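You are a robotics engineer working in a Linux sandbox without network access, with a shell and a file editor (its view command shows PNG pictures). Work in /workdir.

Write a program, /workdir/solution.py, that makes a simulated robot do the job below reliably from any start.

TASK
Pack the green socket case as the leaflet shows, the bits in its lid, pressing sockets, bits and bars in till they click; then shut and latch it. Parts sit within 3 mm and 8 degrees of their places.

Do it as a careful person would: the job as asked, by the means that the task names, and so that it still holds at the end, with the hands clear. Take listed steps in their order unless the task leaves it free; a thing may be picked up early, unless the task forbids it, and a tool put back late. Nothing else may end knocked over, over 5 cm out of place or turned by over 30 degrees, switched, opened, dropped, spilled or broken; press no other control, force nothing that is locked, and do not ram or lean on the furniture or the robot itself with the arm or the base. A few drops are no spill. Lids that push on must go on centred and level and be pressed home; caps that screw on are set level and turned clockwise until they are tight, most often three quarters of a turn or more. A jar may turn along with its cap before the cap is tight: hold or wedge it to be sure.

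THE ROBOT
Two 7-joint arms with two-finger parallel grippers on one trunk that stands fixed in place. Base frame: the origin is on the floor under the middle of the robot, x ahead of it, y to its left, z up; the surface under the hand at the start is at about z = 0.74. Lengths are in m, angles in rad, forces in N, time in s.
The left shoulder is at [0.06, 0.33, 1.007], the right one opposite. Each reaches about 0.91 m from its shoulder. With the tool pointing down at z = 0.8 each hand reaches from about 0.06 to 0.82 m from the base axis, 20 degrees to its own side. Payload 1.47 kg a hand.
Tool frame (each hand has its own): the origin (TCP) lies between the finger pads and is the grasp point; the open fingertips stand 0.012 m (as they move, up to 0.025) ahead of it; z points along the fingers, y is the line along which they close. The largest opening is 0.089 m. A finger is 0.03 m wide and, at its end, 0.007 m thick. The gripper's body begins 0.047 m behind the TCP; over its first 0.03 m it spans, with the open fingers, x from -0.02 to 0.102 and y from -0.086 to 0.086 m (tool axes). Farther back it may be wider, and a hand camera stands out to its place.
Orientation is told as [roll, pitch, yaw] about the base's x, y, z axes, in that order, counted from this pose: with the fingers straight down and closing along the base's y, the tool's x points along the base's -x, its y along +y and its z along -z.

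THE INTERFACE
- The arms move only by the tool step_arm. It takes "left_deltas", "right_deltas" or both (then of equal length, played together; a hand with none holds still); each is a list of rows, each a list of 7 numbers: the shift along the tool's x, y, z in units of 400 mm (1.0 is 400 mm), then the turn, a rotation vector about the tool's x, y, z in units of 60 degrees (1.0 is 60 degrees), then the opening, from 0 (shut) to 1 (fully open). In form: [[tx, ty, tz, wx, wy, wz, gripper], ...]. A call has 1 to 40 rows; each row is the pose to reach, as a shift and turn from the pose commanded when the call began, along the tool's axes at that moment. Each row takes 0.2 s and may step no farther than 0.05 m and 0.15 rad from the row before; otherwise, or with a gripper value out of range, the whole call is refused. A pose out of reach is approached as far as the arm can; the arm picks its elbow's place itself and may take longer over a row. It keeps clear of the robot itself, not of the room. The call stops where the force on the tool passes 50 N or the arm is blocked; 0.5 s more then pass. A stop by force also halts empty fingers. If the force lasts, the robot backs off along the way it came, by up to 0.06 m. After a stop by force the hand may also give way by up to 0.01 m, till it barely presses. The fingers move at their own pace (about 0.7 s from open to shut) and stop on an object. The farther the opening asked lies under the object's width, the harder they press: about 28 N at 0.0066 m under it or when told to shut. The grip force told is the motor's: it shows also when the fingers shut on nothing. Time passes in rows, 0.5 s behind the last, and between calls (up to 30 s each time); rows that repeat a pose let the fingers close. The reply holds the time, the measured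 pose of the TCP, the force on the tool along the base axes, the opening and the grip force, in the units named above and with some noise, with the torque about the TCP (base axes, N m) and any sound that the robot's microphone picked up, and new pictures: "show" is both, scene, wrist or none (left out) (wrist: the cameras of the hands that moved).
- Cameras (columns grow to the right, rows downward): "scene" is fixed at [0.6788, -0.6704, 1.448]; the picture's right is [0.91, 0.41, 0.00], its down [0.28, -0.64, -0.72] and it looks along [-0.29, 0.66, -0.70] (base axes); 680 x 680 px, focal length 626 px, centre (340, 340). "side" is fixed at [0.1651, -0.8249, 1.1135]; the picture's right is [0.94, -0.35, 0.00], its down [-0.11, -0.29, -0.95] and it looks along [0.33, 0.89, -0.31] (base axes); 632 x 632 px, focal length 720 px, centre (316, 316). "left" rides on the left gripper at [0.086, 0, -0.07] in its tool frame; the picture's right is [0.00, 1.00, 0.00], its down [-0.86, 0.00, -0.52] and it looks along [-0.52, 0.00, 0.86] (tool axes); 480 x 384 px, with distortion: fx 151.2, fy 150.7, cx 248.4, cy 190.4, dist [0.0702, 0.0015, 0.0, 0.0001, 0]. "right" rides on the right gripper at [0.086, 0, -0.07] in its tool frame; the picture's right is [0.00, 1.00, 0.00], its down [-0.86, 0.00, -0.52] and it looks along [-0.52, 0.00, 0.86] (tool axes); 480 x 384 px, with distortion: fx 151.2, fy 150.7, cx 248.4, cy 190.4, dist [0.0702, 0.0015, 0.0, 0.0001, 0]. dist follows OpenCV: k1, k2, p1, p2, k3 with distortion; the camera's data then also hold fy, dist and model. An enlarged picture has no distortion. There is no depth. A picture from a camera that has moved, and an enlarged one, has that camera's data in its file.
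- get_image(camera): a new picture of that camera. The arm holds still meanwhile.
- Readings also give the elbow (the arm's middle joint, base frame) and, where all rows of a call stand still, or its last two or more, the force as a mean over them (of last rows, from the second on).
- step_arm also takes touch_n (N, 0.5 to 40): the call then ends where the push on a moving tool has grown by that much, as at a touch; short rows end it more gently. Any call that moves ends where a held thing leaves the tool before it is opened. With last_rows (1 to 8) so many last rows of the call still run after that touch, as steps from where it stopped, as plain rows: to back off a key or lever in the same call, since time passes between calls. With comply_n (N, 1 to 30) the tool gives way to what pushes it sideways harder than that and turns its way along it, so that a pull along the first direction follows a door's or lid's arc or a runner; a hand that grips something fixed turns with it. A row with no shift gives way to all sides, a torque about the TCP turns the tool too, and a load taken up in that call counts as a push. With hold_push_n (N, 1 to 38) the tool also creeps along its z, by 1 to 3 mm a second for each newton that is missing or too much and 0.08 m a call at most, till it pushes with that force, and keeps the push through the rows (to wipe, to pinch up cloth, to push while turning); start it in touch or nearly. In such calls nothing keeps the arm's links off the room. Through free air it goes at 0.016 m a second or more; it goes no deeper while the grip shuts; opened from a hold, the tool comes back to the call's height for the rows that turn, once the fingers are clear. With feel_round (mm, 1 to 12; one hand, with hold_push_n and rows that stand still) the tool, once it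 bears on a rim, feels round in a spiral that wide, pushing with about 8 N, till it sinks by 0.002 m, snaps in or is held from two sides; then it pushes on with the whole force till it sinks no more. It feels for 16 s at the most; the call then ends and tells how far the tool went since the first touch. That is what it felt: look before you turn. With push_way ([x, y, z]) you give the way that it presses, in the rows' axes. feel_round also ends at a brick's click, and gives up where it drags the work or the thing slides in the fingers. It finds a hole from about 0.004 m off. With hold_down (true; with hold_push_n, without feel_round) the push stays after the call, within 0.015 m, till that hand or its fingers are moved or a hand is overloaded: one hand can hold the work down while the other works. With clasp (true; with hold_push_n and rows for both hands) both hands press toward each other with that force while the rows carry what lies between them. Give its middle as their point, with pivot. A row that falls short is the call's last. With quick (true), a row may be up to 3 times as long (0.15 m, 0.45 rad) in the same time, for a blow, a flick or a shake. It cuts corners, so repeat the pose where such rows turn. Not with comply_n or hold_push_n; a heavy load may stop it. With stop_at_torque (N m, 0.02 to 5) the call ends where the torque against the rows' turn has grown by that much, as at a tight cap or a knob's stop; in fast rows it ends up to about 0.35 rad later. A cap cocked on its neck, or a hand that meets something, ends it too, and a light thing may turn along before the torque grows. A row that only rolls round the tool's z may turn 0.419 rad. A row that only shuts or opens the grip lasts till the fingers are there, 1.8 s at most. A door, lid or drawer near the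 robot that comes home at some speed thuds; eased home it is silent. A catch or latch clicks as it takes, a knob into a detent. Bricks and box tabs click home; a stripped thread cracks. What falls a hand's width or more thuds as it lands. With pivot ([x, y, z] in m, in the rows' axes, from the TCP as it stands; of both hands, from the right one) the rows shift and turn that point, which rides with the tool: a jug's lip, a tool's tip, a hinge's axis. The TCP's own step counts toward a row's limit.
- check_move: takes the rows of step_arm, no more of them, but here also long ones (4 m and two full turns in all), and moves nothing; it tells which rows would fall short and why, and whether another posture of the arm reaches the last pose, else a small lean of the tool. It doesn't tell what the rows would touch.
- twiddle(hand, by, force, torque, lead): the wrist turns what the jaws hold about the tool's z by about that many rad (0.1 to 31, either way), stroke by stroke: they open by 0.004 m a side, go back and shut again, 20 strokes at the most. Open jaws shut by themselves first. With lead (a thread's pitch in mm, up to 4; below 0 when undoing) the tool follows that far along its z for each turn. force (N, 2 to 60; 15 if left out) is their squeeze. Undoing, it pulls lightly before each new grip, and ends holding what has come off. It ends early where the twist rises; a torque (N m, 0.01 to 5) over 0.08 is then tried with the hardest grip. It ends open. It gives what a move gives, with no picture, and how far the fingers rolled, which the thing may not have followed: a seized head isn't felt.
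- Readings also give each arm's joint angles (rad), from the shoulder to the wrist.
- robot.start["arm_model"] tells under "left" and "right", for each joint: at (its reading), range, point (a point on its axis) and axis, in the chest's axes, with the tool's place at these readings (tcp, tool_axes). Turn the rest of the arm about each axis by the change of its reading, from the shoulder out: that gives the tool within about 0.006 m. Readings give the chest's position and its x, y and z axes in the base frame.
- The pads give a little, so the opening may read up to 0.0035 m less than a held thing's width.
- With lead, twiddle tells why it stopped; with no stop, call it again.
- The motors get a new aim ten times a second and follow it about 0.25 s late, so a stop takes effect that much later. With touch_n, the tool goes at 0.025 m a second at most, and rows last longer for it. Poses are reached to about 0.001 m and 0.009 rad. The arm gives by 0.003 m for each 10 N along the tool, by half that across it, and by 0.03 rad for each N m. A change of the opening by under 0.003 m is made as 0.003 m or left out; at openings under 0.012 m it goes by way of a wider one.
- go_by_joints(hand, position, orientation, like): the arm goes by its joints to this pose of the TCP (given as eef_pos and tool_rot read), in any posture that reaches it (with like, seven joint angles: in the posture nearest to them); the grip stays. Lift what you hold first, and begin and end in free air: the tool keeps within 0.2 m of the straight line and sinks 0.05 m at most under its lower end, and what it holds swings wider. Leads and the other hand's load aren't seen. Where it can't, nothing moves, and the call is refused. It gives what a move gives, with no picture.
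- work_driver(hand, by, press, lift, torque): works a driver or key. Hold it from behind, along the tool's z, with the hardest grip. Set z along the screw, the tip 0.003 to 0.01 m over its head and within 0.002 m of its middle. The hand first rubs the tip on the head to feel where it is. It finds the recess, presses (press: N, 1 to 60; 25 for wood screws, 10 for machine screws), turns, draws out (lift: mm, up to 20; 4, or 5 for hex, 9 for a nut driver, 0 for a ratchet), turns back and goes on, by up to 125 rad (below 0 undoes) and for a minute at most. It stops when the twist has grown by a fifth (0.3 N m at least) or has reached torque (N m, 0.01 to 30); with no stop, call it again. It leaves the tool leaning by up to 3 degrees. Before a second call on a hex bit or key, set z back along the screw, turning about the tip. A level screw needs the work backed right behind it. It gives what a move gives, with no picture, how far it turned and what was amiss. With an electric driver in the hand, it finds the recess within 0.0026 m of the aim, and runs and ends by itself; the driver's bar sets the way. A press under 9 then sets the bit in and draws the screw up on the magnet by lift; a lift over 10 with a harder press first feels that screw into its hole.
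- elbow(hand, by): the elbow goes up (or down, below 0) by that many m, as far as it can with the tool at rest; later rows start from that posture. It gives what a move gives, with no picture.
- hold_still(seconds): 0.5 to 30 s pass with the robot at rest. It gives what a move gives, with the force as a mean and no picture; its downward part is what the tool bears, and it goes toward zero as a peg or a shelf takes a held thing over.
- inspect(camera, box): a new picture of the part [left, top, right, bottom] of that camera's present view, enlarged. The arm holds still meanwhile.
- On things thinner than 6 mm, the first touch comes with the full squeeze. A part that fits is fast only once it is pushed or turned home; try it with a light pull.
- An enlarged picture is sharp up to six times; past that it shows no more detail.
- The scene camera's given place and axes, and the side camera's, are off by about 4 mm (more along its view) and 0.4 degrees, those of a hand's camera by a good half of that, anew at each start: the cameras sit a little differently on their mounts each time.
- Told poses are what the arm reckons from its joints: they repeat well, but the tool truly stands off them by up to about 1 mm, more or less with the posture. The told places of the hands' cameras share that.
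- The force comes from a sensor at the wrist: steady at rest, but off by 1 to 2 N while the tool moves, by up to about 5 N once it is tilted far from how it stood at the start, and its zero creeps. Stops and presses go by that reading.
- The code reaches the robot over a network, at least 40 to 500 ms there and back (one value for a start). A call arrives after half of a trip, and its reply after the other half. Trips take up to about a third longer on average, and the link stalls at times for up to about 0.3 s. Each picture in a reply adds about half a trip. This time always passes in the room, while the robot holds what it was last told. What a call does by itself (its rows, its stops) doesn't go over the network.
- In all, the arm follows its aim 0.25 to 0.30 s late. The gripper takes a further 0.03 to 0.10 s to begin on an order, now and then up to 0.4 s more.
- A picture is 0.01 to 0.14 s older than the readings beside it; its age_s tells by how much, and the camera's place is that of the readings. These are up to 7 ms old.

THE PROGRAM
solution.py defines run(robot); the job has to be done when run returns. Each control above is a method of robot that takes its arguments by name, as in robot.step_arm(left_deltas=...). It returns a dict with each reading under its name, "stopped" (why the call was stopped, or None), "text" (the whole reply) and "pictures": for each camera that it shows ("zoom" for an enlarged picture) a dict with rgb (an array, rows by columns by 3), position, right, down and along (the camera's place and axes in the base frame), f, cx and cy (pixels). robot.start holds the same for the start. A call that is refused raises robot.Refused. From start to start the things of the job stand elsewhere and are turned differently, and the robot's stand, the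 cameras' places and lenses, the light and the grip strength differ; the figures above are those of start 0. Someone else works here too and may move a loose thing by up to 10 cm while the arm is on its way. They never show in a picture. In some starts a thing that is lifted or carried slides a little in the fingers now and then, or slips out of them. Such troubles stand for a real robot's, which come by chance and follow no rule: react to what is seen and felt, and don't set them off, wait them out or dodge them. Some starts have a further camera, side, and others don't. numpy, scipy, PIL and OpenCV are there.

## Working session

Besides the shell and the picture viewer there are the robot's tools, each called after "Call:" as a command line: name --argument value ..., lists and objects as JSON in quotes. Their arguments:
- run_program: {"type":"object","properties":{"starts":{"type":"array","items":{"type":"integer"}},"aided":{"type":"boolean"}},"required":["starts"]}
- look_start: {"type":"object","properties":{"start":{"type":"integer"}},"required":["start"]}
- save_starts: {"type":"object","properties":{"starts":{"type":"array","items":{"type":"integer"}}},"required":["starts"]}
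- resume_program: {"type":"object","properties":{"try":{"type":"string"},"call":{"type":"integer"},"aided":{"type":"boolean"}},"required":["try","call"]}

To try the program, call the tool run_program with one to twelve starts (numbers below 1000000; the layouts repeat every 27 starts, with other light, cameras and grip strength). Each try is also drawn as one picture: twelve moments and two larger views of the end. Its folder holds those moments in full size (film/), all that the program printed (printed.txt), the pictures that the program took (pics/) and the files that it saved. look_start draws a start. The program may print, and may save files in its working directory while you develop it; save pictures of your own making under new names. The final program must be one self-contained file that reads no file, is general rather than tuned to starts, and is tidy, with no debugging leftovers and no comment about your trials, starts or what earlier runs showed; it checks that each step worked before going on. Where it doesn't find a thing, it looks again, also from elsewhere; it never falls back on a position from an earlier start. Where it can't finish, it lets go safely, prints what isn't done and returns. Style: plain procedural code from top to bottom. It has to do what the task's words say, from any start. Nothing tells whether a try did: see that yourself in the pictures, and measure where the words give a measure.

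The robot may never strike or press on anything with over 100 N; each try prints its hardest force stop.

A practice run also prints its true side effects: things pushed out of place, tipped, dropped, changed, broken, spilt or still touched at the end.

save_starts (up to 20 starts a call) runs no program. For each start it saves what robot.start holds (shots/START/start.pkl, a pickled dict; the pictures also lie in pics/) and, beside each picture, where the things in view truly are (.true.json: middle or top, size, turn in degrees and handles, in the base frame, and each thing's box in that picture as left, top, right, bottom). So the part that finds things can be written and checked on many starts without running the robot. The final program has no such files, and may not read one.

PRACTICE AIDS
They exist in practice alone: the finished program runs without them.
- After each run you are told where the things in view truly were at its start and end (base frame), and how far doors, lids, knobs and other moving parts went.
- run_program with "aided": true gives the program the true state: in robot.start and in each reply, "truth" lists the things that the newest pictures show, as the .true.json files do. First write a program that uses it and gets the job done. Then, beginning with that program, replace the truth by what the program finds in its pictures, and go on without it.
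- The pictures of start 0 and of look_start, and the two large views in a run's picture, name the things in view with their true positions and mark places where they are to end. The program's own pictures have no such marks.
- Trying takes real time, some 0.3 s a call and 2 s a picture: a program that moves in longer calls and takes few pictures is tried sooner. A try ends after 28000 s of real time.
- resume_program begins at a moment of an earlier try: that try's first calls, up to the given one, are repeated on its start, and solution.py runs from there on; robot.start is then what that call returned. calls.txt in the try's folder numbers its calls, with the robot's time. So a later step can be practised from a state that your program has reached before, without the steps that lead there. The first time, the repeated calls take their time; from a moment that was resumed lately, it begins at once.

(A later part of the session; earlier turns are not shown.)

```bash
cd /workdir && cat src/60_planning.py src/70_handling.py src/90_main.py
```

```text
# ---------------------------------------------------------------- choosing grips and stops on the way

def skew(a, b):
    """The angle between the axes of two poses of a part."""
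    return np.arccos(np.clip(a[:3, 0] @ b[:3, 0], -1, 1))


def carried(tool, part_pose, goal):
    """The tool's pose after the least turn and the shift that bring the part from its pose to the goal."""
    axis = unit(np.cross(part_pose[:3, 0], goal[:3, 0]))
    return shift(*goal[:3, 3]) @ turn(*axis * skew(part_pose, goal)) @ shift(*-part_pose[:3, 3]) @ tool


def turns_needed(part, pose):
    """How often the part has to be tipped by a quarter turn till it stands or lies as in its seat."""
    return round(abs(part["seat"][2, 0] - np.sign(pose[2, 0]) * is_upright(pose)))


def grip_styles(part, pose):
    """Ways to take the part: yaws, roll and lean, where on the part (along, up) and on the pad (x, behind the tip),
    the width between the pads, and a cost, which is 0 for the grip that can seat it. In mm and degrees."""
    kind, width, length, both_ways = part["kind"], part["width"] / MM, part["length"] / MM, (0, 180)
    if is_upright(pose):
        thin_end_up = {"bit": [(-7, width), (11, 7)], "bar": [(8, 12)]} if pose[2, 0] > 0 else {}
        return [(range(0, 360, 15), 0, lean, 0, up, x, back - (kind == "bar"), across, cost)
                for up, across in thin_end_up.get(kind, [(length / 2 - 9, width)]) for lean, x, back, cost in
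                [(0, 0, 1, 0.1 * turns_needed(part, pose)), (25, -4, 3, 0.5), (-25, 4, 3, 0.5),
                 (55, 6.5, 3.5, 1), (-35, -8.5, 3.5, 1)]]
    if kind == "ratchet":
        return [(both_ways, roll, lean, along, -4, x, 4 if roll else 6.5, 13, cost) for roll, lean, along, x, cost in
                [(0, 0, -10, 0, 0), (0, 0, -30, 0, 1), (0, 25, -14, -8, 1), (0, -25, -14, 8, 1),
                 (12, 0, -10, 0, 1.2), (-12, 0, -10, 0, 1.2)]]
    if kind == "bar":
        width, places = 12, (-6, -25, 15) if length > 100 else (5,)
    else:
        places = (1.5, -9, -20, -28) if kind == "bit" else (0, 6, -6, 12, -12, 20, -20)
    styles = [(both_ways, roll, 0, along, 0, 0, 3.5 if roll else 5 - (kind == "bar"), width,
               0 if kind != "socket" and along == places[0] and not roll else 0.1 + abs(along) / 30 + abs(roll) / 12)
              for along in places for roll in (0, 11, -11)]
    places = {"socket": (0, 6, -6), "bit": (-10, -17), "bar": places}[kind]
    styles += [(both_ways, roll, lean, along, 0, x, 3.5 - (kind == "bar") - bool(roll), width, 0.3 + abs(roll) / 8)
               for along in places for roll in (0, 11, -11)
               for lean, x in [(20, -7), (-20, 7), (35, -7), (-35, 6.5), (55, -8.5)]]
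    if length < 80:
        styles += [((90, 270), 0, lean, 0, 0, x, back, length, 1.5) for lean, x, back in
                   [(0, 0, 5), (0, 10, 5), (0, -10, 5), (25, -10, 4), (-25, 10, 4), (45, -10, 4)]]
    if kind == "socket":
        styles += [((90, 270), 0, 0, 0, 0, x, 5, length, 2) for x in (15, -15)]
    if kind == "bit":
        styles += [((yaw,), 0, 0, 12, 0, x, 3, 7, 1.5) for yaw, x in [(0, 11), (180, -11)]]
    if is_aloft(part, pose):
        styles += [(yaws, roll, lean, along, up, x, back, width, cost + up / 4)
                   for yaws, roll, lean, along, _, x, back, width, cost in styles
                   for up in ((3, 6) if kind == "socket" and yaws != both_ways else (back - 2,)) if up > 1]
    return styles


def usable_grips(job, part, pose, least_room):
    """The grips on the part at that pose for which there is room and reach, the easiest first."""
    axis = UP if is_upright(pose) else pose[:3, 0]
    level = shift(*pose[:3, 3]) @ (np.eye(4) if axis is UP else turn(z=heading(axis)) @ turn(y=-np.arcsin(axis[2])))
    grips = []
    for yaws, roll, lean, along, up, x, back, width, cost in grip_styles(part, pose):
        pad = shift(-x * MM, 0, back * MM - tip_reach(width * MM))
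        grips += [{"tool": level @ tool_pose((along * MM, 0, up * MM), yaw * DEG, (roll * DEG, 0)) @ turn(y=lean * DEG) @ pad,
                   "width": width * MM, "seats": cost == 0, "tips": abs(lean) > 30 and not roll, "cost": cost}
                  for yaw in yaws]
    tools, widths = np.array([grip["tool"] for grip in grips]), np.array([grip["width"] for grip in grips])
    blocks, margins, room = obstacles(job, part), (6 * MM, 2.5 * MM), np.zeros((2, len(grips)))
    for width, (i, margin) in itertools.product(set(widths), enumerate(margins)):
        room[i, widths == width] = np.minimum(clearance(blocks, tools[widths == width], gripper_balls(width + 2 * margin)), margin)
    failures = [sum(gap(tool, failed)[0] < 0.006 and gap(tool, failed)[1] < 0.3 for failed in part["failed grips"])
                for tool in tools]
    askew = np.abs(tools[:, :3, 1] @ pose[:3, 0]) * is_upright(pose)
    usable = []
    for hand in HANDS:
        costs = strain(room.max(0), reach(job, hand, tools), least_room) + 1.5 * np.square(failures) + 10 * askew
        usable += [{**grip, "hand": hand, "opening": grip["width"] + 2 * margins[rooms.argmax()], "room": rooms.max(),
                    "cost": grip["cost"] + cost} for grip, rooms, cost in zip(grips, room.T, costs) if cost < 12]
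    return sorted(usable, key=lambda grip: grip["cost"])


def seating_tools(job, part, tool, pose):
    """The tool poses with which a part, taken at that pose, may go into its seat."""
    seat, yaw = job["case"] @ part["seat"], heading(job["case"][:, 0])
    if part["kind"] == "socket":
        turns = [turn(z=yaw + way * 90 * DEG - yaw_and_lean(tool)[0]) for way in (1, -1)]
    else:
        turns = [turn(z=heading(seat[:, 0]) - heading(pose[:, 0]))]
    return [carried(change @ tool, change @ pose, seat) for change in turns]


def free_spots(job, part, pose):
    """Places on the cloth where the part can be put down, the handiest first."""
    low, high = job["room"]["cloth"]
    points = GRID[::8, ::8].reshape(-1, 3) + 0.01 * UP
    points = points[np.all((points > low + (0.05, 0.03, -1)) & (points < high - (0.03, 0.03, -1)), axis=1)]
    room = distance_to(obstacles(job, part), points)
    way = norm(points - pose[:3, 3]) + 1.5 * norm(points - (job["case"] @ part["seat"])[:3, 3])
    chosen = []
    for i in np.argsort(way - 6 * np.minimum(room, 0.07)):
        if room[i] > 0.03 and all(norm(points[i] - point) > 0.055 for point in chosen):
            chosen.append(points[i])
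    return chosen[:16]


def ways_to_put_down(job, part, pose, grips, least_room):
    """Grips together with a pose of the tool that puts the part down elsewhere, the easiest first."""
    blocks, places, ways = obstacles(job, part), free_spots(job, part, pose), []
    for hand, tip in itertools.product(HANDS, (0, 90, -90) if turns_needed(part, pose) else (0,)):
        fitting = 0
        for grip in grips:
            if grip["hand"] != hand or (tip and not grip["tips"]) or fitting == 2 or not places:
                continue
            tipping = turn(*grip["tool"][:3, 1] * tip * DEG)
            tool, tipped = tipping @ grip["tool"], tipping @ pose
            rest = turn(z=heading(tipped[:, 0])) @ part["rest"]
            if is_upright(tipped):
                rest = shift(z=part["length"] / 2) @ turn(y=-np.sign(tipped[2, 0]) * 90 * DEG)
            tool, balls = carried(tool, tipped, rest), gripper_balls(grip["opening"])
            topples = rest[2, 0] < -0.7 and part["kind"] != "socket"
            no_gain = tip and turns_needed(part, rest) >= turns_needed(part, pose)
            if topples or no_gain or clearance([], shift(z=TABLE)[None] @ tool, balls)[0] < 0.003:
                continue
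            fitting += 1
            moves = np.array([shift(*place[:2], TABLE) @ turn(z=yaw * DEG) for place in places for yaw in range(0, 360, 30)])
            room = np.minimum(clearance(blocks, moves @ tool, balls),
                              clearance(blocks, shift(z=0.008) @ moves @ rest, part_balls(part, np.eye(4))) - 0.008)
            costs = strain(room, reach(job, hand, moves @ tool), max(least_room, 0.002))
            costs += 0.06 * (np.arange(len(moves)) // 12) + 0.15 * norm(rotation_vector(moves))
            ways += [{**grip, "goal": move @ tool, "rest": move @ rest, "cost": grip["cost"] + cost}
                     for move, cost in zip(moves, costs) if cost < 12]
    return sorted(ways, key=lambda way: way["cost"])


def best_way(job, part, pose, stops, least_room):
    """The first move of the easiest way to seat the part with that many stops on the table, or None."""
    grips = usable_grips(job, part, pose, least_room) if stops >= turns_needed(part, pose) else []
    if stops == 0:
        ways = []
        for hand in HANDS:
            direct = [{**grip, "goal": goal, "rest": None} for grip in grips if grip["seats"] and grip["hand"] == hand
                      for goal in seating_tools(job, part, grip["tool"], pose)]
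            if direct:
                costs = strain(np.ones(1), reach(job, hand, np.array([way["goal"] for way in direct])), 0)
                ways += [{**way, "cost": way["cost"] + cost + 0.15 * gap(way["tool"], way["goal"])[1]}
                         for way, cost in zip(direct, costs) if cost < 12]
        return min(ways, key=lambda way: way["cost"], default=None)
    best, tried = None, []
    for way in ways_to_put_down(job, part, pose, grips, least_room):
        if len(tried) > 40 or (best and way["cost"] + 3 * stops + 0.6 > best["cost"]):
            break
        rest = way["rest"]
        if turns_needed(part, rest) >= stops:
            continue
        if all(gap(rest, before)[0] > 0.01 or skew(rest, before) > 1.2 for before in tried):
            tried.append(rest)
            onward = best_way(job, part, rest, stops - 1, least_room)
            if onward and (not best or way["cost"] + onward["cost"] + 3 < best["cost"]):
                best = {**way, "cost": way["cost"] + onward["cost"] + 3}
            tried += [rest] * (0 if stops == 1 else 8 if not onward else 20)
    return best


def next_move(job, part):
    """The grip, the hand and the goal of the part's next move."""
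    for least_room in (0.7 * MM, -2.5 * MM):
        best = None
        for stops in range(4):
            if best and best["cost"] < 3 * stops + 0.8:
                break
            way = best_way(job, part, part["pose"], stops, least_room)
            if way and (not best or way["cost"] < best["cost"]):
                best = way
        if best:
            return best
    raise Setback(f"there is no way to take the {part['name']}")


# ---------------------------------------------------------------- taking parts up and putting them down

def rise(job, hand, opening=None):
    glide(job, hand, raised(job[hand]["aim"]), opening, 0.015)


def ease_off(job, hand):
    """Take the push off without moving the tool."""
    arm = job[hand]
    play(job, hand, line(arm["aim"], moved_to(arm["aim"], arm["pose"][:3, 3]), 0.02))


def release(job, hand, margin):
    arm = job[hand]
    play(job, hand, [arm["aim"]], arm["width"] + 2 * margin)
    arm["part"] = None


def slide_clear(job, hand):
    """Draw the held part out from under the latch flap, if it lies there."""
    arm = job[hand]
    ways = np.array([shift(*way) @ arm["aim"] for far in (0, 0.008, 0.016, 0.024, 0.032) for way in ring(0, far, 8)])
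    free = clearance(case_blocks(job["case"])[:2], shift(z=0.004) @ ways, part_balls(arm["part"], arm["hold"])) > -0.003
    free &= clearance(obstacles(job, arm["part"]), ways, gripper_balls(arm["width"])) > 0
    if free.argmax() > 0:
        feel(job, hand, shift(z=0.001) @ ways[free.argmax()], 6)


def holds_fast(job, hand):
    """Whether the gripped part lies in its seat and stays there under a light pull."""
    arm = job[hand]
    pose, seat = arm["pose"] @ arm["hold"], job["case"] @ arm["part"]["seat"]
    if arm["part"]["kind"] == "ratchet" or gap(pose, seat)[0] > 0.005 or skew(pose, seat) > 12 * DEG:
        return False
    start = arm["aim"]
    feel(job, hand, shift(z=0.005) @ start, 4)
    pull = arm["idle force"][2] - arm["force"][2]
    log("pull", pull)  #dev
    if pull > 2.2:
        glide(job, hand, start, pace=0.002)
    return pull > 2.2


def squared(hold):
    """A part's pose in the tool once the pads have centred it and laid it along or across themselves."""
    x, y, z = hold[:3, 0]
    goal = shift(hold[0, 3], 0, hold[2, 3])
    goal[:3, 0] = unit(np.array((0, y, 0) if abs(y) > 0.8 else (x, 0, z)))
    return carried(hold, hold, goal)


def take(job, part, way):
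    """Grip the part and lift it. Returns False if it lies otherwise than the way supposed, or is seated already."""
    hand = way["hand"]
    arm, supposed = job[hand], part["pose"]
    park(job, other(hand))
    part["failed grips"].append(way["tool"])
    travel(job, hand, way["tool"], way["opening"])
    sight_part(job, hand, part)
    tool = carried(way["tool"], supposed, part["pose"])
    room = clearance(obstacles(job, part), tool[None], gripper_balls(way["opening"]))[0]
    cramped = room < min(way["room"], MM) - MM
    if cramped or gap(supposed, part["pose"])[0] > 0.005 or skew(supposed, part["pose"]) > 10 * DEG:
        part["failed grips"].pop()
        return False
    settle(job, hand, shift(z=0.016 if is_upright(supposed) and not way["tips"] else 0.03) @ tool)
    arm["idle force"] = arm["force"]
    if feel(job, hand, tool, 5) and arm["pose"][2, 3] > tool[2, 3] + 0.002:
        job["stale"] = True
        raise Setback(f"the fingers met something over the {part['name']}")
    play(job, hand, [arm["aim"]], 0)
    if abs(arm["width"] - way["width"]) > min(0.005, way["width"] / 2):
        if arm["width"] < 0.003:
            forget_place(part)
        play(job, hand, [arm["aim"]], way["opening"])
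        raise Setback(f"the fingers did not close on the {part['name']}")
    arm["part"], arm["hold"] = part, squared(inverse(moved_to(tool, arm["pose"][:3, 3])) @ part["pose"])
    part["pose"] = None
    part["failed grips"].pop()
    if holds_fast(job, hand):
        release(job, hand, 0.002)
        part["seated"], part["pose"] = True, job["case"] @ part["seat"]
    else:
        slide_clear(job, hand)
    rise(job, hand)
    return not part["seated"]


def ways_to_drag(job, part):
    """Poses of shut fingertips on top of the part, and shifts that bring it to where it can be gripped."""
    pose, blocks, ways = part["pose"], obstacles(job, part), []
    axis = pose[:3, 0]
    top = colour_spot(part) + part["width"] / 2 * UP
    if is_upright(pose):
        top = pose[:3, 3] + part["length"] / 2 * axis * np.sign(axis[2])
    tools = np.array([tool_pose(top + tip_reach(0) * UP, heading(axis) + yaw * DEG) @ shift(x)
                      for yaw in range(0, 360, 45) for x in (0, 0.01, -0.01)])
    slacks = {hand: reach(job, hand, tools) for hand in HANDS}
    start = min(clearance(blocks, shift(z=0.002)[None], part_balls(part, pose))[0], 0)
    for direction in ring(0, 1, 16) @ job["case"][:3, :3].T:
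        room = np.ones(len(tools))
        for far in range(0, 49, 4):
            move = shift(*far * MM * direction)
            room = np.minimum(room, clearance(blocks, move @ tools, gripper_balls(0)))
            if room.max() < 0 or clearance(blocks, shift(z=0.002)[None] @ move, part_balls(part, pose)) < start - 0.002:
                break
            grips = usable_grips(job, part, move @ pose, 1.2 * MM) if far > 4 else []
            for hand in HANDS if grips else ():
                costs = strain(room, slacks[hand], 0) + grips[0]["cost"] + far / 20 - abs(direction @ axis)
                ways += [{"hand": hand, "tool": tool, "move": move, "cost": cost + 50 * norm((tool[:3, 3] - top)[:2])}
                         for tool, cost in zip(tools, costs) if cost < np.inf]
            if grips and grips[0]["cost"] < 2:
                break
    return sorted(ways, key=lambda way: way["cost"])


def drag_free(job, part):
    """Drag a part that the fingers cannot get round to a place where they can."""
    hand = hand_by_case(job)
    stations = [[tool_pose(part["pose"][:3, 3] + 0.05 * UP, yaw * DEG * side_of(hand))] for yaw in (90, 135, 45, 0)]
    travel(job, hand, first_easy(job, hand, stations)[0], 0.05)
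    sight_part(job, hand, part)
    ways = [] if usable_grips(job, part, part["pose"], 0.7 * MM) else ways_to_drag(job, part)
    if ways:
        hand, tool, move = (ways[0][key] for key in ("hand", "tool", "move"))
        log("--- drag", part["name"], hand, fmt(move[:2, 3]), "cost %.1f" % ways[0]["cost"])  #dev
        park(job, other(hand))
        travel(job, hand, tool, 0)
        settle(job, hand, shift(z=0.02) @ tool)
        feel(job, hand, shift(z=-0.008) @ tool, 3)
        glide(job, hand, shift(z=-0.0025) @ job[hand]["aim"])
        feel(job, hand, move @ job[hand]["aim"], 8)
        dragged = shift(*(job[hand]["pose"] - tool)[:2, 3])
        part["pose"], part["failed grips"] = dragged @ part["pose"], []
        rise(job, hand)


def put_down(job, hand, way):
    """Set the held part on the table."""
    arm = job[hand]
    part = arm["part"]
    travel(job, hand, way["goal"])
    sight_held(job, hand)
    tool = carried(way["goal"], way["goal"] @ arm["hold"], way["rest"])
    glide(job, hand, shift(z=0.03) @ tool, pace=0.015)
    touched = feel(job, hand, shift(z=-0.012) @ tool, 3)
    log("put down at", fmt(arm["pose"][2, 3] - tool[2, 3]))  #dev
    if not touched or arm["pose"][2, 3] > tool[2, 3] + 0.006:
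        job["stale"] = True
        raise Setback("there is no bare table where the part was to be put down")
    release(job, hand, (way["opening"] - way["width"]) / 2)
    part["pose"] = way["rest"]
    rise(job, hand)


def free_hand(job, hand):
    """After a setback: lift the hand, and put down what it still holds, at another spot each time that fails."""
    arm = job[hand]
    tried = [arm["aim"][:2, 3]]
    for _ in range(8):
        try:
            play(job, hand, line(arm["aim"], raised(arm["aim"]), 0.015))
            if not arm["part"]:
                return
            grip = {"hand": hand, "tool": arm["aim"], "width": arm["width"], "opening": arm["width"] + 0.01,
                    "tips": False, "cost": 0}
            ways = [way for way in ways_to_put_down(job, arm["part"], arm["aim"] @ arm["hold"], [grip], 0)
                    if norm(way["rest"][:2, 3] - tried).min() > 0.04]
            if ways and len(tried) < 4:
                tried.append(ways[0]["rest"][:2, 3])
                put_down(job, hand, ways[0])
            else:
                feel(job, hand, shift(z=-0.09) @ arm["aim"], 3)
                release(job, hand, 0.005)
        except (Setback, job["robot"].Refused) as setback:
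            print(f"Setback in freeing the {hand} hand: {setback}")


def back_away(job, hand):
    """Open the fingers, draw them back and lift the hand."""
    arm = job[hand]
    if not arm["parked"]:
        ease_off(job, hand)
        play(job, hand, [arm["aim"]], max(arm["opening"], 0.022))
        play(job, hand, line(arm["aim"], arm["aim"] @ shift(z=-0.035), 0.005))
        play(job, hand, line(arm["aim"], raised(arm["aim"], TABLE + 0.13), 0.015))


# ---------------------------------------------------------------- the job

def begin(robot):
    start = robot.start
    chest = shift(*start["chest position"])
    chest[:3, :3] = np.transpose(start["chest axes"])
    job = {"robot": robot, "parts": leaflet_parts(), "surveys": 0, "stale": True, "clicked": False,
           "shut": False, "latched": False}
    for hand in HANDS:
        job[hand] = {"chest": chest, "part": None, "parked": False, "mount_error": np.zeros(3), "mount errors": [],
                     "model": {key: np.array(value, float) for key, value in start["arm_model"][hand].items()}}
    note_readings(job, start)
    for hand in HANDS:
        arm, lens = job[hand], start["pictures"][hand]
        arm.update(aim=arm["pose"], opening=min(arm["width"], FULL_OPENING), lens=lens, cast=colour_cast(lens),
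                   mount=inverse(arm["pose"]) @ camera_pose(lens))
    return job


def pack(job, part):
    """Bring one part into its seat, looking again after each setback."""
    setbacks, part["not at"], part["failed grips"] = 0, [], []
    for _ in range(24):
        if part["seated"] or setbacks == 7:
            break
        checkpoint(job)  #dev
        try:
            if job["stale"] or part["pose"] is None:
                survey(job)
            if part["pose"] is None:
                raise Setback(f"the {part['name']} is not in view")
            make_room(job, part)
            way = next_move(job, part)
            log("--- move", part["name"], way["hand"], fmt(yaw_and_lean(way["tool"])[1], 1 / DEG, 0), "cost %.1f" % way["cost"], "seat" if way["rest"] is None else fmt(way["rest"][:3, 3]))  #dev
            if take(job, part, way):
                if way["rest"] is None:
                    seat_part(job, way["hand"], way["goal"])
                else:
                    put_down(job, way["hand"], way)
        except (Setback, job["robot"].Refused) as setback:
            print(f"Setback with the {part['name']}: {setback}")
            log("!!!!!", setback)  #dev
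            setbacks += 1
            for hand in HANDS:
                free_hand(job, hand)


def check_packing(job):
    """Look whether the ratchet, which no clip holds, still lies in its seat."""
    ratchet = next(part for part in job["parts"] if part["kind"] == "ratchet")
    hand = hand_by_case(job)
    fly(job, hand, camera_over(job[hand], apply(job["case"], (0.01, 0, 0)), 0.15, heading(job["case"][:, 0])), 0.08)
    [lies_in_seat(job, hand, part) for part in job["parts"]]  #dev
    if not lies_in_seat(job, hand, ratchet):
        ratchet["seated"], ratchet["pose"] = False, None
        pack(job, ratchet)
    if not ratchet["seated"]:
        raise Setback("the ratchet has left its seat")


def close_case(job):
    """Shut and latch the case, looking again after each setback."""
    for _ in range(5):
        if job["latched"]:
            break
        checkpoint(job)  #dev
        try:
            if job["stale"]:
                survey(job)
            if job["shut"]:
                sight_shut_case(job, other(latch_stance(job)[0]))
            else:
                check_packing(job)
                draw_case(job, lid_in_reach)
                shut_lid(job)
            checkpoint(job)  #dev
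            latch(job)
        except (Setback, job["robot"].Refused) as setback:
            print(f"Setback with the lid: {setback}")
            log("!!!!!", setback)  #dev
            job["stale"] = True
            for hand in HANDS:
                back_away(job, hand)


def run(robot):
    robot = Counting(robot)  #dev
    job = begin(robot)
    for part in job["parts"] * 3:
        pack(job, part)
    if all(part["seated"] for part in job["parts"]):
        close_case(job)
    for hand in HANDS:
        try:
            park(job, hand)
        except (Setback, robot.Refused) as setback:
            print(f"The {hand} hand is lifted but not parked: {setback}")
    left_out = [part["name"] for part in job["parts"] if not part["seated"]]
    if left_out:
        print("Not done: the case is still open, and these are not packed:", ", ".join(left_out))
    elif not job["latched"]:
        print("Not done: the case is packed but not", "latched." if job["shut"] else "shut.")
    else:
        print("The case is packed, shut and latched.")
```

```bash
cd /workdir && cat src/75_seating.py src/80_closing.py; cat exp/drop1.py
```

```text
# ---------------------------------------------------------------- seating parts in the case

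# How far over its seat a part may first touch and still be in line with it.
FIRST_TOUCH = {"socket": 10.5 * MM, "bar": 9.5 * MM, "ratchet": 5.5 * MM, "bit": 3 * MM}


def fingertips(arm):
    return apply(arm["pose"], (0, 0, tip_reach(0)))


def push_step(arm, direction, distance, correction):
    """The aim that pushes a little harder along the direction and takes the sideways part of the correction."""
    way = give(arm, direction) if -arm["force"] @ direction > 3 else direction
    return shift(*(distance * way + correction - direction * (correction @ direction))) @ arm["aim"]


def press_down(job, hand, most, lowest):
    """Press straight down from a touch till there is a click, the force is reached or the tool is that low."""
    arm = job[hand]
    touched = fingertips(arm)
    for _ in range(18):
        if job["clicked"] or arm["force"][2] > most or arm["pose"][2, 3] < lowest:
            break
        distance = 0.004 if arm["force"][2] < most / 3 else 0.0025
        if play(job, hand, [push_step(arm, -UP, distance, 0.7 * (touched - fingertips(arm)))]):
            break
    ease_off(job, hand)


def seat_spot(part):
    return part["seat"][:3, 3] * (1, 1, 0)


def line_up(job, hand, in_case, ahead):
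    """Bring the held part just over its seat by sight. Returns the tool's pose with the part in the seat."""
    arm = job[hand]
    part = arm["part"]
    for _ in range(5):
        track_case(job, hand, seat_spot(part), 0.07 if part["length"] < 0.07 else 0.1)
        sight_held(job, hand)
        goal = job["case"] @ in_case
        tool = carried(goal, goal @ arm["hold"], job["case"] @ shift(ahead) @ part["seat"])
        if gap(tool, goal)[0] > 0.012 or gap(tool, goal)[1] > 15 * DEG:
            raise Setback(f"the {part['name']} has slid in the fingers")
        over = shift(z=0.018) @ tool
        if gap(over, arm["pose"])[0] < 0.004:
            return tool
        if norm((over - arm["pose"])[:2, 3]) > 0.015:
            travel(job, hand, over)
        else:
            settle(job, hand, over)
    raise Setback(f"the {part['name']} does not line up with its seat")


def touch_down(job, hand, tool, start):
    """Lower the held part from that height till it touches, anew if the arm has strayed. Returns how high it is."""
    arm = job[hand]
    for _ in range(4):
        settle(job, hand, shift(z=start) @ tool)
        feel(job, hand, shift(z=-0.002) @ tool, 3)
        strayed = (arm["pose"] - tool)[:3, 3]
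        log("contact", arm["part"]["name"], fmt(job["case"][:3, :3].T @ strayed))  #dev
        if norm(strayed[:2]) < 0.7 * MM or strayed[2] < 0.007:
            break
    return strayed[2]


def sits_on_peg(job, hand):
    """Whether the held socket stands upright over its peg."""
    arm = job[hand]
    track_case(job, hand, seat_spot(arm["part"]), 0.07)
    sight_held(job, hand)
    pose, seat = arm["pose"] @ arm["hold"], job["case"] @ arm["part"]["seat"]
    log("on peg", fmt(job["case"][:3, :3].T @ (pose - seat)[:3, 3]), "%.1f deg" % (skew(pose, seat) / DEG))  #dev
    return norm((pose - seat)[:2, 3]) < 0.003 and skew(pose, seat) < 10 * DEG


def lay_in(job, hand, goal):
    """Lay the held part into its seat, or start a socket on its peg, and let go."""
    arm = job[hand]
    part, in_case = arm["part"], inverse(job["case"]) @ goal
    travel(job, hand, goal)
    for attempt in range(3):
        tool = line_up(job, hand, in_case, (0.5 + attempt) * MM if part["kind"] == "bit" else 0)
        job["clicked"] = False
        is_in = touch_down(job, hand, tool, 0.012 if part["kind"] == "socket" else 0.015) < FIRST_TOUCH[part["kind"]]
        if is_in and part["kind"] == "socket":
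            press_down(job, hand, 14, tool[2, 3] + 0.0048)
            is_in = job["clicked"] or sits_on_peg(job, hand)
        if is_in and part["kind"] == "bit" and not job["clicked"]:
            to_back_stop = -(2.5 + attempt) * MM * job["case"][:3, 0]
            glide(job, hand, shift(*to_back_stop) @ arm["aim"], pace=0.001)
            ease_off(job, hand)
        if is_in:
            return release(job, hand, 0.002 if part["kind"] in ("socket", "ratchet") else 0.003)
        glide(job, hand, shift(z=0.018) @ arm["aim"], pace=0.005)
    raise Setback(f"the {part['name']} does not go into its seat")


def lean_on_peg(job, hand, socket):
    """How far the top of a socket that stands loosely on its peg lies off the peg's line."""
    foot = job["case"] @ shift(*seat_spot(socket)[:2], 0.012)
    view = photograph(job, hand, part_solid(socket, job["case"] @ socket["seat"], 22))
    leaning = [foot @ turn(*lean) @ turn(y=-90 * DEG) @ shift(0.014)
               for angle in (0.1, 0.3, 0.5) for lean in ring(0, angle, 8)]
    pose, score = fit([view], socket["model"], leaning, (1, 1, 0.7, 4, 4, 0), hidden=finger_solids(view), rounds=16)
    log("lean", fmt(pose[:2, 0], 1 / DEG, 0), "%.2f" % score)  #dev
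    dump(job, "lean", view=view, name=socket["name"], pose=pose, score=score)  #dev
    if score < 0.45:
        socket["pose"] = None
        raise Setback(f"the {socket['name']} has fallen off its peg")
    return (apply(pose, (socket["length"] / 2, 0, 0)) - foot[:3, 3])[:2]


def feel_top(job, hand, part, along, up, aside=np.zeros(2)):
    """Set the shut fingertips on that spot of the part, and draw it over its place if it leans aside.
    Returns how far it stands over its place in the seat."""
    arm = job[hand]
    x, y = apply(job["case"] @ part["seat"], (along, 0, 0))[:2] + aside
    tool = tool_pose((x, y, TABLE + part["seat"][2, 3] + up + tip_reach(0)), yaw_and_lean(arm["aim"])[0])
    glide(job, hand, raised(arm["aim"], tool[2, 3] + 0.014), pace=0.015)
    glide(job, hand, shift(z=0.014) @ tool, pace=0.015)
    play(job, hand, [arm["aim"]], 0)
    if not feel(job, hand, shift(z=-0.005) @ tool, 4):
        raise Setback(f"the {part['name']} is not under the fingers")
    if norm(aside) > 0.003:
        bearing_down = shift(z=-0.003) @ arm["aim"]
        follow(job, hand, [bearing_down] * 3 + line(bearing_down, shift(*-aside) @ bearing_down, 0.0015))
    log("top at", fmt(arm["pose"][2, 3] - tool[2, 3]))  #dev
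    return arm["pose"][2, 3] - tool[2, 3]


def press_socket(job, hand, socket):
    """Press the socket down its peg with the fingertips till it clicks, each time that it stands straight."""
    for _ in range(5):
        if job["clicked"]:
            break
        height = feel_top(job, hand, socket, 0, socket["length"] / 2, lean_on_peg(job, hand, socket))
        if height < 0.007 or height < 0.0105 and norm(lean_on_peg(job, hand, socket)) < 0.003:
            press_down(job, hand, 40, job[hand]["pose"][2, 3] - height - 0.005)
    return job["clicked"]


def press_into_clips(job, hand, part):
    """Press a bit or bar down with the fingertips till it clicks, unless it lies too high to be in line."""
    end = part["length"] / 2
    places = [(-0.016, 0.0086)] if part["kind"] == "bit" else [(0, 0.006), (0.012 - end, 0.0085), (end - 0.02, 0.006)]
    for along, up in places:
        height = 0 if job["clicked"] else feel_top(job, hand, part, along, up)
        if job["clicked"] or height > 0.005:
            break
        press_down(job, hand, 40, job[hand]["pose"][2, 3] - height - 0.005)
    return job["clicked"]


def rub_home(job, hand, ratchet):
    """Rub the ratchet's head round with the fingertips till it has sunk into its ring; tells whether it has."""
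    for widest in (0.003, 0.004, 0.005, 0.006, None):
        height = feel_top(job, hand, ratchet, -0.0855, 0.013)
        if height < 0.0022 or widest is None:
            return height < 0.0022
        bearing_down = shift(z=-0.0025) @ job[hand]["aim"]
        spiral = [aside for radius in np.arange(0.001, widest + 1e-4, 0.001) for aside in ring(0, radius, 8)]
        play(job, hand, [shift(*aside) @ bearing_down for aside in [(0, 0), *spiral, (0, 0)]])


def lies_in_seat(job, hand, part):
    """Whether the part is seen to lie in its seat."""
    track_case(job, hand, seat_spot(part), 0.1)
    seat = job["case"] @ part["seat"]
    view = photograph(job, hand, part_solid(part, seat, 12))
    pose, score = fit([view], part["model"], [seat] * 12, (2, 2, 0.7, 0.7, 0.7, 1.5), hidden=finger_solids(view))
    log("seated", part["name"], fmt((inverse(job["case"]) @ pose - part["seat"])[:3, 3]), "%.1f deg %.2f" % (skew(pose, seat) / DEG, score))  #dev
    dump(job, "seated", view=view, name=part["name"], pose=pose, score=score)  #dev
    return score > 0.45 and gap(pose, seat)[0] < 0.003 and skew(pose, seat) < 3 * DEG


def seat_part(job, hand, goal):
    """Lay the held part into its seat and press it home; the ratchet only lies there."""
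    part = job[hand]["part"]
    lay_in(job, hand, goal)
    part["pose"] = job["case"] @ part["seat"]
    bring_home = {"socket": press_socket, "ratchet": rub_home}.get(part["kind"], press_into_clips)
    part["seated"] = bring_home(job, hand, part)
    rise(job, hand)
    log("=====", part["name"], "clicked", part["seated"])  #dev
    if not part["seated"]:
        raise Setback(f"the {part['name']} has not gone home")


# ---------------------------------------------------------------- shutting and latching the case

def on_flap(case, lid, fold, point):
    """A point of the latch flap, in mm from its pivot, with the lid swung and the flap folded up by these degrees."""
    pivot = case @ shift(0.078, 0, 0.027) @ turn(y=-lid * DEG) @ shift(0.158, 0, -0.0045)
    return apply(pivot @ turn(y=-fold * DEG), np.multiply(point, MM))


def lid_strokes(case, yaw, pitch, first_roll):
    """Tool poses that fold the flap up in two strokes, swing the lid over by it, and lower the lid on one finger."""
    def tool(point, roll, opening, depth, aside):
        depth = (depth - 11 * np.sin(abs(pitch) * DEG)) / np.cos(pitch * DEG)
        stance = tool_pose((aside * MM, 0, 0), yaw * DEG, (0, pitch * DEG))
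        return moved_to(case, point) @ turn(y=-roll * DEG) @ stance @ shift(z=depth * MM - tip_reach(opening * MM))

    folds = [(20, -5), (20, 0), *[(fold, 2) for fold in range(20, 51, 5)], (50, -6), (30, -1),
             *[(fold, 0) for fold in range(35, 76, 5)]]
    fold_up = [tool(on_flap(case, 0, fold, (27.5, 0, -5.5)), first_roll, 48, 13 - 0.4 * first_roll, -24 - press)
               for fold, press in folds]
    rolls = [(lid, np.interp(lid, (30, 140), (first_roll, 52))) for lid in range(0, 141, 4)]
    swing_over = [tool(on_flap(case, lid, min(78, 93 + roll - lid), (25, 0, 0)), roll, 10, 10, 0)
                  for lid, roll in rolls]
    lower = [tool(on_flap(case, lid, -3, (25, 0, 4.5)), 52, 22, 10, 11)
             for lid in [*range(140, 174, 2), *np.arange(174, 182, 0.5)]]
    return fold_up, swing_over, lower


def lid_stance(job, case):
    """The hand and the stance with which the lid is shut most easily, and the cost."""
    options = []
    for stance in itertools.product((90, -90), (0, 20, -20, 35, -35), (0, 6, 12)):
        poses = np.array([pose for poses in lid_strokes(case, *stance) for pose in poses[::6]])
        room = clearance(room_blocks(job), poses, gripper_balls(0.048)).min()
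        for hand in HANDS:
            cost = strain(room, reach(job, hand, poses).min(), 0.005) + abs(stance[1]) / 20 + stance[2] / 12
            options.append((cost, hand, stance))
    return min(options)


def lid_in_reach(job, case):
    return lid_stance(job, case)[0] < 5


def clips_in_reach(job, case):
    clips = [np.array([case @ tool_pose((0.158, y * MM, 0.036), yaw) for y in BIT_CLIPS]) for yaw in (0, np.pi)]
    return np.max([reach(job, hand, tools) for hand in HANDS for tools in clips], axis=0).min() > 0.15


def clear_way(job, distance):
    """Put aside the loose parts that lie where the case is to be drawn."""
    swept = [block(job["case"], (-80 - distance / MM, -140, 0), (-76, 140, 40))]
    for part in job["parts"] * 3:
        pose = part["pose"]
        if pose is None or is_aloft(part, pose):
            continue
        if distance_to(swept, part_balls(part, pose)[:, :3]).min() < part["width"] / 2:
            ways = [way for way in ways_to_put_down(job, part, pose, usable_grips(job, part, pose, 0), 0)
                    if distance_to(swept, way["rest"][:3, 3]) > part["length"]]
            if ways and take(job, part, ways[0]):
                put_down(job, ways[0]["hand"], ways[0])


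def draw_case(job, suits):
    """If the case does not stand so that it suits the next step, draw it nearer by the wall at its hinge."""
    farthest = min(job["case"][0, 3] - job["room"]["cloth"][0][0] - 0.06, 0.13)
    distance = next((step for step in np.arange(0, farthest, 0.011) if suits(job, job["case"] @ shift(-step))), 0)
    if distance > 0:
        clear_way(job, distance)
        hand, behind_wall = hand_by_case(job), tool_pose((0.107, 0, 0.017 + tip_reach(0.08)), 0)
        log("--- draw", distance)  #dev
        for _ in range(2):
            travel(job, hand, job["case"] @ behind_wall, 0.08)
            track_case(job, hand, (0.107, 0, 0), 0.1)
        tool = job["case"] @ behind_wall
        settle(job, hand, shift(z=0.025) @ tool)
        if feel(job, hand, tool, 5):
            raise Setback("the fingers met something in the lid")
        feel(job, hand, tool @ shift(distance + 0.005), 25)
        ease_off(job, hand)
        glide(job, hand, job[hand]["aim"] @ shift(-0.003))
        place_case(job, shift(*(job[hand]["pose"] - tool)[:2, 3]) @ job["case"])
        rise(job, hand)
        track_case(job, hand, (0.107, 0, 0), 0.1)


def make_room(job, part):
    """Draw the case nearer if its lid is in the way or the part's clip is out of reach; free a part that is hemmed in."""
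    def leaves_room(job, case):
        return any(grip["cost"] < 4 for grip in usable_grips({**job, "case": case}, part, part["pose"], 0.002))

    if apply(inverse(job["case"]), part["pose"][:3, 3])[0] > 0.225 and not is_aloft(part, part["pose"]):
        draw_case(job, leaves_room)
    if part["kind"] == "bit":
        draw_case(job, clips_in_reach)
    if not usable_grips(job, part, part["pose"], 0.7 * MM):
        drag_free(job, part)


def sight_shut_case(job, hand):
    """Measure the shut case from above."""
    park(job, other(hand))
    yaw = heading(job["case"][:, 0]) + side_of(hand) * 90 * DEG
    fly(job, hand, camera_over(job[hand], job["case"][:3, 3], 0.19, yaw), 0.06)
    views = [photograph(job, hand, ring(apply(job["case"], (0, y, 0.054)), 0.11)) for y in (0.07, -0.07)]
    dump(job, "shut", views=views, case=job["case"], truth=job["robot"].truth)  #dev
    case = find_shut_case(views)
    if case is None:
        raise Setback("the shut case is not in view")
    job["case"], job["shut"] = case, True


def shut_lid(job):
    """Swing the lid over by its latch flap and ease it down."""
    cost, hand, stance = lid_stance(job, job["case"])
    if np.isinf(cost):
        raise Setback("the latch flap is out of reach")
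    arm = job[hand]
    log("--- lid", hand, stance)  #dev
    park(job, other(hand))
    for _ in range(2):
        travel(job, hand, lid_strokes(job["case"], *stance)[0][0], 0.048)
        track_case(job, hand, (0.18, 0, 0), 0.1)
    fold_up, swing_over, lower = lid_strokes(job["case"], *stance)
    settle(job, hand, shift(z=0.03) @ fold_up[0])
    if feel(job, hand, fold_up[0], 5):
        raise Setback("the fingers met something beside the latch flap")
    follow(job, hand, fold_up)
    glide(job, hand, swing_over[0], pace=0.01)
    for poses in ([arm["aim"]], swing_over[:6], swing_over[6:18], swing_over[18:]):
        follow(job, hand, poses, 0)
        if not 0.002 < arm["width"] < 0.02:
            raise Setback("the latch flap is not between the fingers")
    play(job, hand, [arm["aim"]], 0.014)
    glide(job, hand, lower[0], 0.022, 0.002)
    play(job, hand, lower, touch_n=12)
    glide(job, hand, arm["aim"] @ shift(z=-0.03), pace=0.005)
    glide(job, hand, raised(arm["aim"], TABLE + 0.13), pace=0.02)
    sight_shut_case(job, hand)


def latch_strokes(case, roll):
    """Tool poses that fold the flap down, the pose from which it is pressed, and the one that backs the case."""
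    def shut_fingers(tip, pitch):
        return moved_to(case, tip) @ turn(x=roll * DEG) @ turn(y=pitch * DEG) @ DOWN @ shift(z=-tip_reach(0))

    fold_down = [shut_fingers(on_flap(case, 180, fold, (19.5, 0, -5)), -8) @ shift(0.012, 0, 0.004)
                 for fold in range(-25, 86, 5)]
    before = shut_fingers(apply(case, (-0.108, 0, 0.002 + 0.006 * np.sin(abs(roll) * DEG))), 0)
    behind = case @ tool_pose((0.091, 0, 0.01 + tip_reach(0.06)), np.pi)
    return fold_down, before, behind


def latch_stance(job):
    """The hand that presses the latch, and how far it rolls to its own side to keep clear of the other arm."""
    options = []
    for hand, lean in itertools.product(HANDS, (0, 15, 30)):
        fold_down, before, behind = latch_strokes(job["case"], -lean * side_of(hand))
        tools = {hand: np.array([raised(fold_down[0], TABLE + 0.13), before]), other(hand): behind[None]}
        slacks = [reach(job, each, poses).min() for each, poses in tools.items()]
        spines = [arm_line(job[each], poses) for each, poses in tools.items()]
        apart = norm(spines[0][:, None] - spines[1]).min()
        options.append((min(*slacks, 6 * (apart - 0.12), 0.3) - lean / 1000, hand, -lean * side_of(hand)))
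    log("latch options", options)  #dev
    return max(options)[1:]


def step_both(job, goals):
    """Move both hands at once. Returns why they stopped, or None."""
    reply = job["robot"].step_arm(**{hand + "_deltas": [row_to(job[hand], goals[hand])] * 2 for hand in HANDS})
    note_readings(job, reply)
    listen(job, reply)
    for hand in HANDS:
        job[hand]["aim"] = job[hand]["pose"] if reply["stopped"] else goals[hand]
        log_move(job, hand, reply, 2, {})  #dev
    return reply["stopped"]


def latch(job):
    """Fold the flap down and press it onto its catch, with the other hand behind the case."""
    front, roll = latch_stance(job)
    back = other(front)
    fold_down, before, behind = latch_strokes(job["case"], roll)
    inward = {front: job["case"][:3, 0], back: -job["case"][:3, 0]}
    log("--- latch", front)  #dev
    park(job, front)
    clear_of_case = shift(*-0.016 * inward[back]) @ behind
    travel(job, back, raised(clear_of_case, TABLE + 0.12), 0.06)
    if feel(job, back, clear_of_case, 5) or not feel(job, back, shift(*0.005 * inward[back]) @ behind, 2.5):
        raise Setback("the back of the case is not where it was seen")
    log("back at", fmt(apply(inverse(job["case"]), job[back]["pose"][:3, 3])))  #dev
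    travel(job, front, raised(fold_down[0], TABLE + 0.12), 0)
    job["clicked"] = False
    if feel(job, front, fold_down[0], 5):
        raise Setback("the fingers met something over the latch flap")
    play(job, front, fold_down, touch_n=15)
    glide(job, front, shift(*-0.008 * inward[front]) @ job[front]["aim"], pace=0.005)
    feel(job, front, shift(*-0.004 * inward[front]) @ before, 5)
    for _ in range(24):
        if job["clicked"] or norm(job[front]["force"]) > 42:
            break
        steps = {hand: 0.002 if hand == front or norm(job[front]["force"]) > 5 else 0 for hand in HANDS}
        goals = {hand: push_step(job[hand], inward[hand], steps[hand], 0.15 * MM * job[hand]["force"])
                 for hand in HANDS}
        if step_both(job, goals):
            break
    job["latched"] = job["clicked"]
    step_both(job, {hand: moved_to(job[hand]["aim"], job[hand]["pose"][:3, 3] - 0.01 * inward[hand]) for hand in HANDS})
    for hand in (back, front):
        glide(job, hand, raised(job[hand]["aim"], TABLE + 0.13), pace=0.015)
    park(job, front)
    log("===== latch clicked", job["latched"])  #dev
    if not job["latched"]:
        raise Setback("the latch has not clicked")


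real_seat_part = seat_part
DROP = np.random.default_rng(int(time.time() * 1000) % 100000)


def seat_part(job, hand, goal):
    arm = job[hand]
    part = arm["part"]
    if part.get("dropped"):
        return real_seat_part(job, hand, goal)
    part["dropped"] = True
    start, spot = arm["aim"], goal
    if DROP.random() < 0.6:
        ways = [pose for pose in line(start, raised(goal), 0.005) if off_case(job["case"], pose[:3, 3]) < -0.01]
        spot = ways[DROP.integers(len(ways))]
    travel(job, hand, spot)
    log("DROP", part["name"], fmt(apply(inverse(job["case"]), arm["pose"][:3, 3])))
    release(job, hand, 0.003)
    play(job, hand, [arm["aim"]] * 5)
    job["dropped"] = part["name"]
    raise Setback("dropped")


def print(*a):
    pass


def run(robot):
    job = begin(Counting(robot))
    for part in job["parts"]:
        pack(job, part)
        log("RESULT", part["name"], part["seated"])
```

```bash
cd /workdir && cat dev/key.sh dev/lg.sh; dev/key.sh 029_start195 170 | head -70
```

```text
#!/bin/bash
# key.sh run  : the key lines only
grep -vE "^\[ *[0-9]+\] +#|calibrate|^\[ *[0-9]+\] match|latch options|case score" runs/$1/log.txt | sed 's/^\[ *[0-9]*\] *//; s/ mm socket//; s/ deg//' | cut -c1-${2:-100}
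#!/bin/bash
# lg.sh run from to
awk "/$2/,/$3/" runs/$1/log.txt | sed 's/^\[ *[0-9]*\] *//; s/ q ([^)]*)//; s/ M ([^)]*)//; s/stops so far: [0-9]*, the hardest at [0-9]* N//; s/stopped in row [0-9]* ([a-z]* hand)://' | cut -c1-${4:-150}
survey (527.6 -98.0 740.0) ['long bar']
--- move 10 left (-0 -35) cost 3.3 (552.0 112.0 755.0)
sight 10 (-1.2 1.9 0.0) 0.7 0.73
held 10 (-0.4 0.1 0.2) 0.7 0.73
put down at (-1.0)
--- move 10 left (0 0) cost 0.0 seat
sight 10 (0.2 0.1 0.0) 0.0 0.79
DROP 10 (43.2 118.5 95.2)
!!!!! dropped
survey (527.5 -97.7 740.0) []
--- move 10 left (-11 2) cost 10.9 (584.0 96.0 748.5)
case (-1.4 1.9 -0.7) 0.1 0.73
sight 10 (-1.1 -0.2 -1.0) 2.0 0.77
--- move 10 left (-11 -0) cost 11.0 (584.0 96.0 748.5)
case (0.1 -0.0 -0.2) 0.0 0.74
sight 10 (-0.1 0.0 0.0) 1.6 0.77
!!!!! the fingers did not close on the 10
survey (527.1 -97.2 740.0) []
case (0.2 0.5 -0.3) -0.1 0.77
sight 10 (4.5 -2.8 5.5) 62.8 0.45
!!!!! the 10 is not where it was
survey (527.4 -97.1 740.0) []
--- move 10 left (-0 -35) cost 3.3 (552.0 112.0 755.0)
sight 10 (3.6 1.2 0.0) 6.2 0.49
!!!!! the 10 is not where it was
survey (527.4 -97.3 740.0) []
--- move 10 right (-0 58) cost 8.8 (584.0 96.0 748.5)
case (0.1 1.4 -0.4) -0.3 0.78
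sight 10 (-0.3 3.8 -9.2) 2.6 0.79
case (-0.4 -1.0 -0.2) 0.1 0.76
sight 10 (-0.2 -0.6 -0.4) 0.3 0.82
--- drag 10 left (-2.5 -19.8) cost 3.3
--- move 10 left (-11 19) cost 11.3 (584.0 96.0 748.5)
case (-0.7 2.2 -0.3) 0.0 0.75
sight 10 (-1.2 5.8 1.0) 0.7 0.77
case (0.4 -2.1 -1.2) 0.0 0.76
sight 10 (0.4 -2.0 -1.0) 0.6 0.79
--- drag 10 left (-2.0 -15.9) cost 2.6
--- move 10 left (-11 20) cost 10.5 (584.0 96.0 748.5)
case (-0.7 1.9 -0.5) 0.1 0.76
sight 10 (-0.8 5.3 1.4) 2.5 0.80
case (0.7 -2.1 -0.7) 0.1 0.75
sight 10 (1.2 -2.1 -0.9) 2.4 0.78
--- drag 10 left (-1.9 -15.9) cost 2.6
--- move 10 left (-11 19) cost 10.7 (584.0 96.0 748.5)
case (-0.3 2.0 -0.2) -0.2 0.75
sight 10 (-1.2 4.2 0.7) 3.1 0.79
refused it found no way there; nothing moved
case (0.6 -1.8 -0.2) -0.2 0.74
sight 10 (0.7 -2.0 -1.6) 2.9 0.79
--- drag 10 left (-2.5 -19.8) cost 2.4
--- move 10 left (-11 19) cost 11.6 (584.0 96.0 748.5)
case (-0.7 2.1 -0.3) 0.1 0.76
sight 10 (-0.8 3.4 1.6) 1.0 0.79
held 10 (0.4 -0.1 0.3) 0.7 0.72
put down at (-0.2)
--- move 10 left (0 -35) cost 3.5 (536.0 128.0 755.0)
sight 10 (0.6 -1.1 0.0) 0.0 0.75
held 10 (-0.1 0.1 0.5) 0.6 0.71
put down at (-1.2)
--- move 10 left (0 0) cost 0.0 seat
sight 10 (0.7 0.2 0.0) 0.0 0.82
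case (0.4 -0.3 0.1) 0.3 0.79
held 10 (0.4 0.2 -0.0) 1.3 0.77
case (0.0 -0.5 0.1) 0.0 0.77
held 10 (-0.2 0.0 0.2) 0.1 0.77
contact 10 (-0.3 0.1 6.2)
case (0.3 0.7 -0.1) -0.1 0.76
held 10 (-0.5 -0.1 0.3) 1.2 0.76
on peg (-0.1 -0.2 4.2) 1.1
```

```bash
cd /workdir && grep -h "put down at" runs/029*/log.txt | sed 's/.*at (//; s/)//' | sort -n | tr '\n' ' '; echo; dev/key.sh 029_start195 110 | grep -v "^case\|^held" | sed -n 62,135p
```

```text
-10.0 -2.9 -2.9 -2.3 -2.2 -2.0 -1.9 -1.9 -1.8 -1.6 -1.3 -1.3 -1.2 -1.2 -1.1 -1.1 -1.0 -1.0 -1.0 -0.9 -0.9 -0.9 -0.9 -0.9 -0.9 -0.9 -0.8 -0.8 -0.8 -0.7 -0.7 -0.7 -0.6 -0.5 -0.5 -0.5 -0.5 -0.5 -0.5 -0.5 -0.5 -0.4 -0.4 -0.4 -0.4 -0.4 -0.3 -0.3 -0.3 -0.3 -0.3 -0.3 -0.2 -0.2 -0.2 -0.2 -0.2 -0.1 -0.1 -0.1 -0.1 -0.1 -0.0 -0.0 -0.0 0.0 0.0 0.0 0.1 0.1 0.1 0.1 0.1 0.1 0.1 0.2 0.2 0.2 0.2 0.2 0.3 0.3 0.3 0.3 0.4 0.4 0.4 0.5 0.5 0.5 0.6 0.6 0.8 1.0 1.1 1.2 1.2 1.3 1.5 1.5 1.5 1.7 1.7 1.9 1.9 2.0 2.2 2.4 2.9 3.6 3.9 5.4 5.6 7.5 9.7 10.9 12.6 13.1 16.0 19.8 20.2 30.9 
--- move 11 left (0 -25) cost 11.5 (632.0 64.0 755.0)
sight 11 (3.0 10.0 -2.8) 29.4 0.56
--- move 11 right (-0 25) cost 13.0 (520.0 96.0 755.0)
sight 11 (2.0 1.0 -1.7) 30.2 0.55
--- move 11 left (-0 -25) cost 13.2 (632.0 64.0 755.0)
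sight 11 (-1.7 2.4 8.5) 151.4 0.39
!!!!! the 11 is not where it was
survey (527.3 -97.3 740.0) []
sight 11 (-1.5 1.0 3.6) 5.9 0.78
--- drag 11 left (-3.0 -23.8) cost 3.3
--- move 11 right (10 24) cost 8.3 (584.0 96.0 749.0)
sight 11 (3.9 24.9 2.5) 2.8 0.70
--- move 11 left (0 -23) cost 10.2 (584.0 96.0 749.0)
sight 11 (-1.1 1.1 -2.9) 0.7 0.72
put down at (19.8)
!!!!! there is no bare table where the part was to be put down
survey (539.8 -16.9 740.0) []
--- move 11 right (-0 55) cost 8.9 (424.0 96.0 749.0)
sight 11 (1.6 -2.1 -19.5) 74.9 0.31
!!!!! the 11 is not where it was
survey (541.3 -15.5 740.0) []
--- move 11 left (-0 37) cost 3.9 (616.0 176.0 755.0)
sight 11 (-6.3 4.4 15.2) 4.8 0.63
--- move 11 left (-0 34) cost 3.4 (584.0 224.0 755.0)
sight 11 (-0.1 0.6 -2.8) 3.7 0.62
!!!!! the fingers met something over the 11
survey (541.5 -15.7 740.0) []
sight 11 (-6.8 14.5 24.5) 132.9 0.39
!!!!! the 11 is not where it was
survey (539.7 -16.8 740.0) []
--- move 11 left (0 0) cost 15.8 (568.0 240.0 755.0)
sight 11 (4.0 3.1 -9.9) 42.8 0.27
!!!!! the 11 is not where it was
RESULT 11 False
--- move 12 left (-0 -35) cost 3.3 (536.0 192.0 755.0)
sight 12 (-1.1 -1.3 0.0) 3.5 0.70
put down at (16.0)
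!!!!! there is no bare table where the part was to be put down
put down at (7.5)
put down at (-1.3)
survey (542.2 -15.1 740.0) []
--- move 12 left (0 0) cost 14.9 (616.0 176.0 755.0)
sight 12 (1.5 -0.2 -6.4) 21.1 0.55
--- move 12 left (0 55) cost 9.5 (552.0 192.0 749.2)
sight 12 (-2.2 -1.0 -2.1) 4.6 0.49
!!!!! the fingers met something over the 12
survey (541.5 -15.9 740.0) []
--- move 12 left (0 0) cost 13.3 (536.0 192.0 755.0)
sight 12 (-7.5 1.9 -2.5) 34.4 0.50
--- move 12 left (-0 55) cost 9.0 (536.0 192.0 749.2)
sight 12 (0.2 -0.6 -0.9) 3.5 0.55
!!!!! the fingers met something over the 12
survey (530.7 -24.2 740.0) []
--- move 12 left (0 0) cost 12.7 (536.0 192.0 755.0)
sight 12 (-2.5 -4.6 -6.4) 14.1 0.41
!!!!! the 12 is not where it was
survey (530.2 -24.9 740.0) []
--- move 12 left (0 0) cost 14.8 (632.0 144.0 755.0)
sight 12 (11.8 3.8 10.8) 53.1 0.42
!!!!! the 12 is not where it was
survey (530.2 -24.8 740.0) []
--- move 12 left (0 55) cost 7.4 (504.0 240.0 749.2)
sight 12 (-0.4 1.2 0.0) 180.0 0.61
--- move 12 left (0 0) cost 0.0 seat
sight 12 (0.3 0.3 0.0) 0.0 0.75
DROP 12 (47.4 49.4 94.9)
!!!!! dropped
survey (530.6 -24.4 740.0) []
--- move 12 left (0 55) cost 3.4 (424.0 96.0 755.0)
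sight 12 (-1.1 -0.5 0.0) 2.6 0.52
!!!!! the 12 is not where it was
RESULT 12 False
--- move 13 right (0 -35) cost 8.9 (424.0 96.0 749.5)
sight 13 (-2.0 -4.1 -14.7) 23.0 0.42
```

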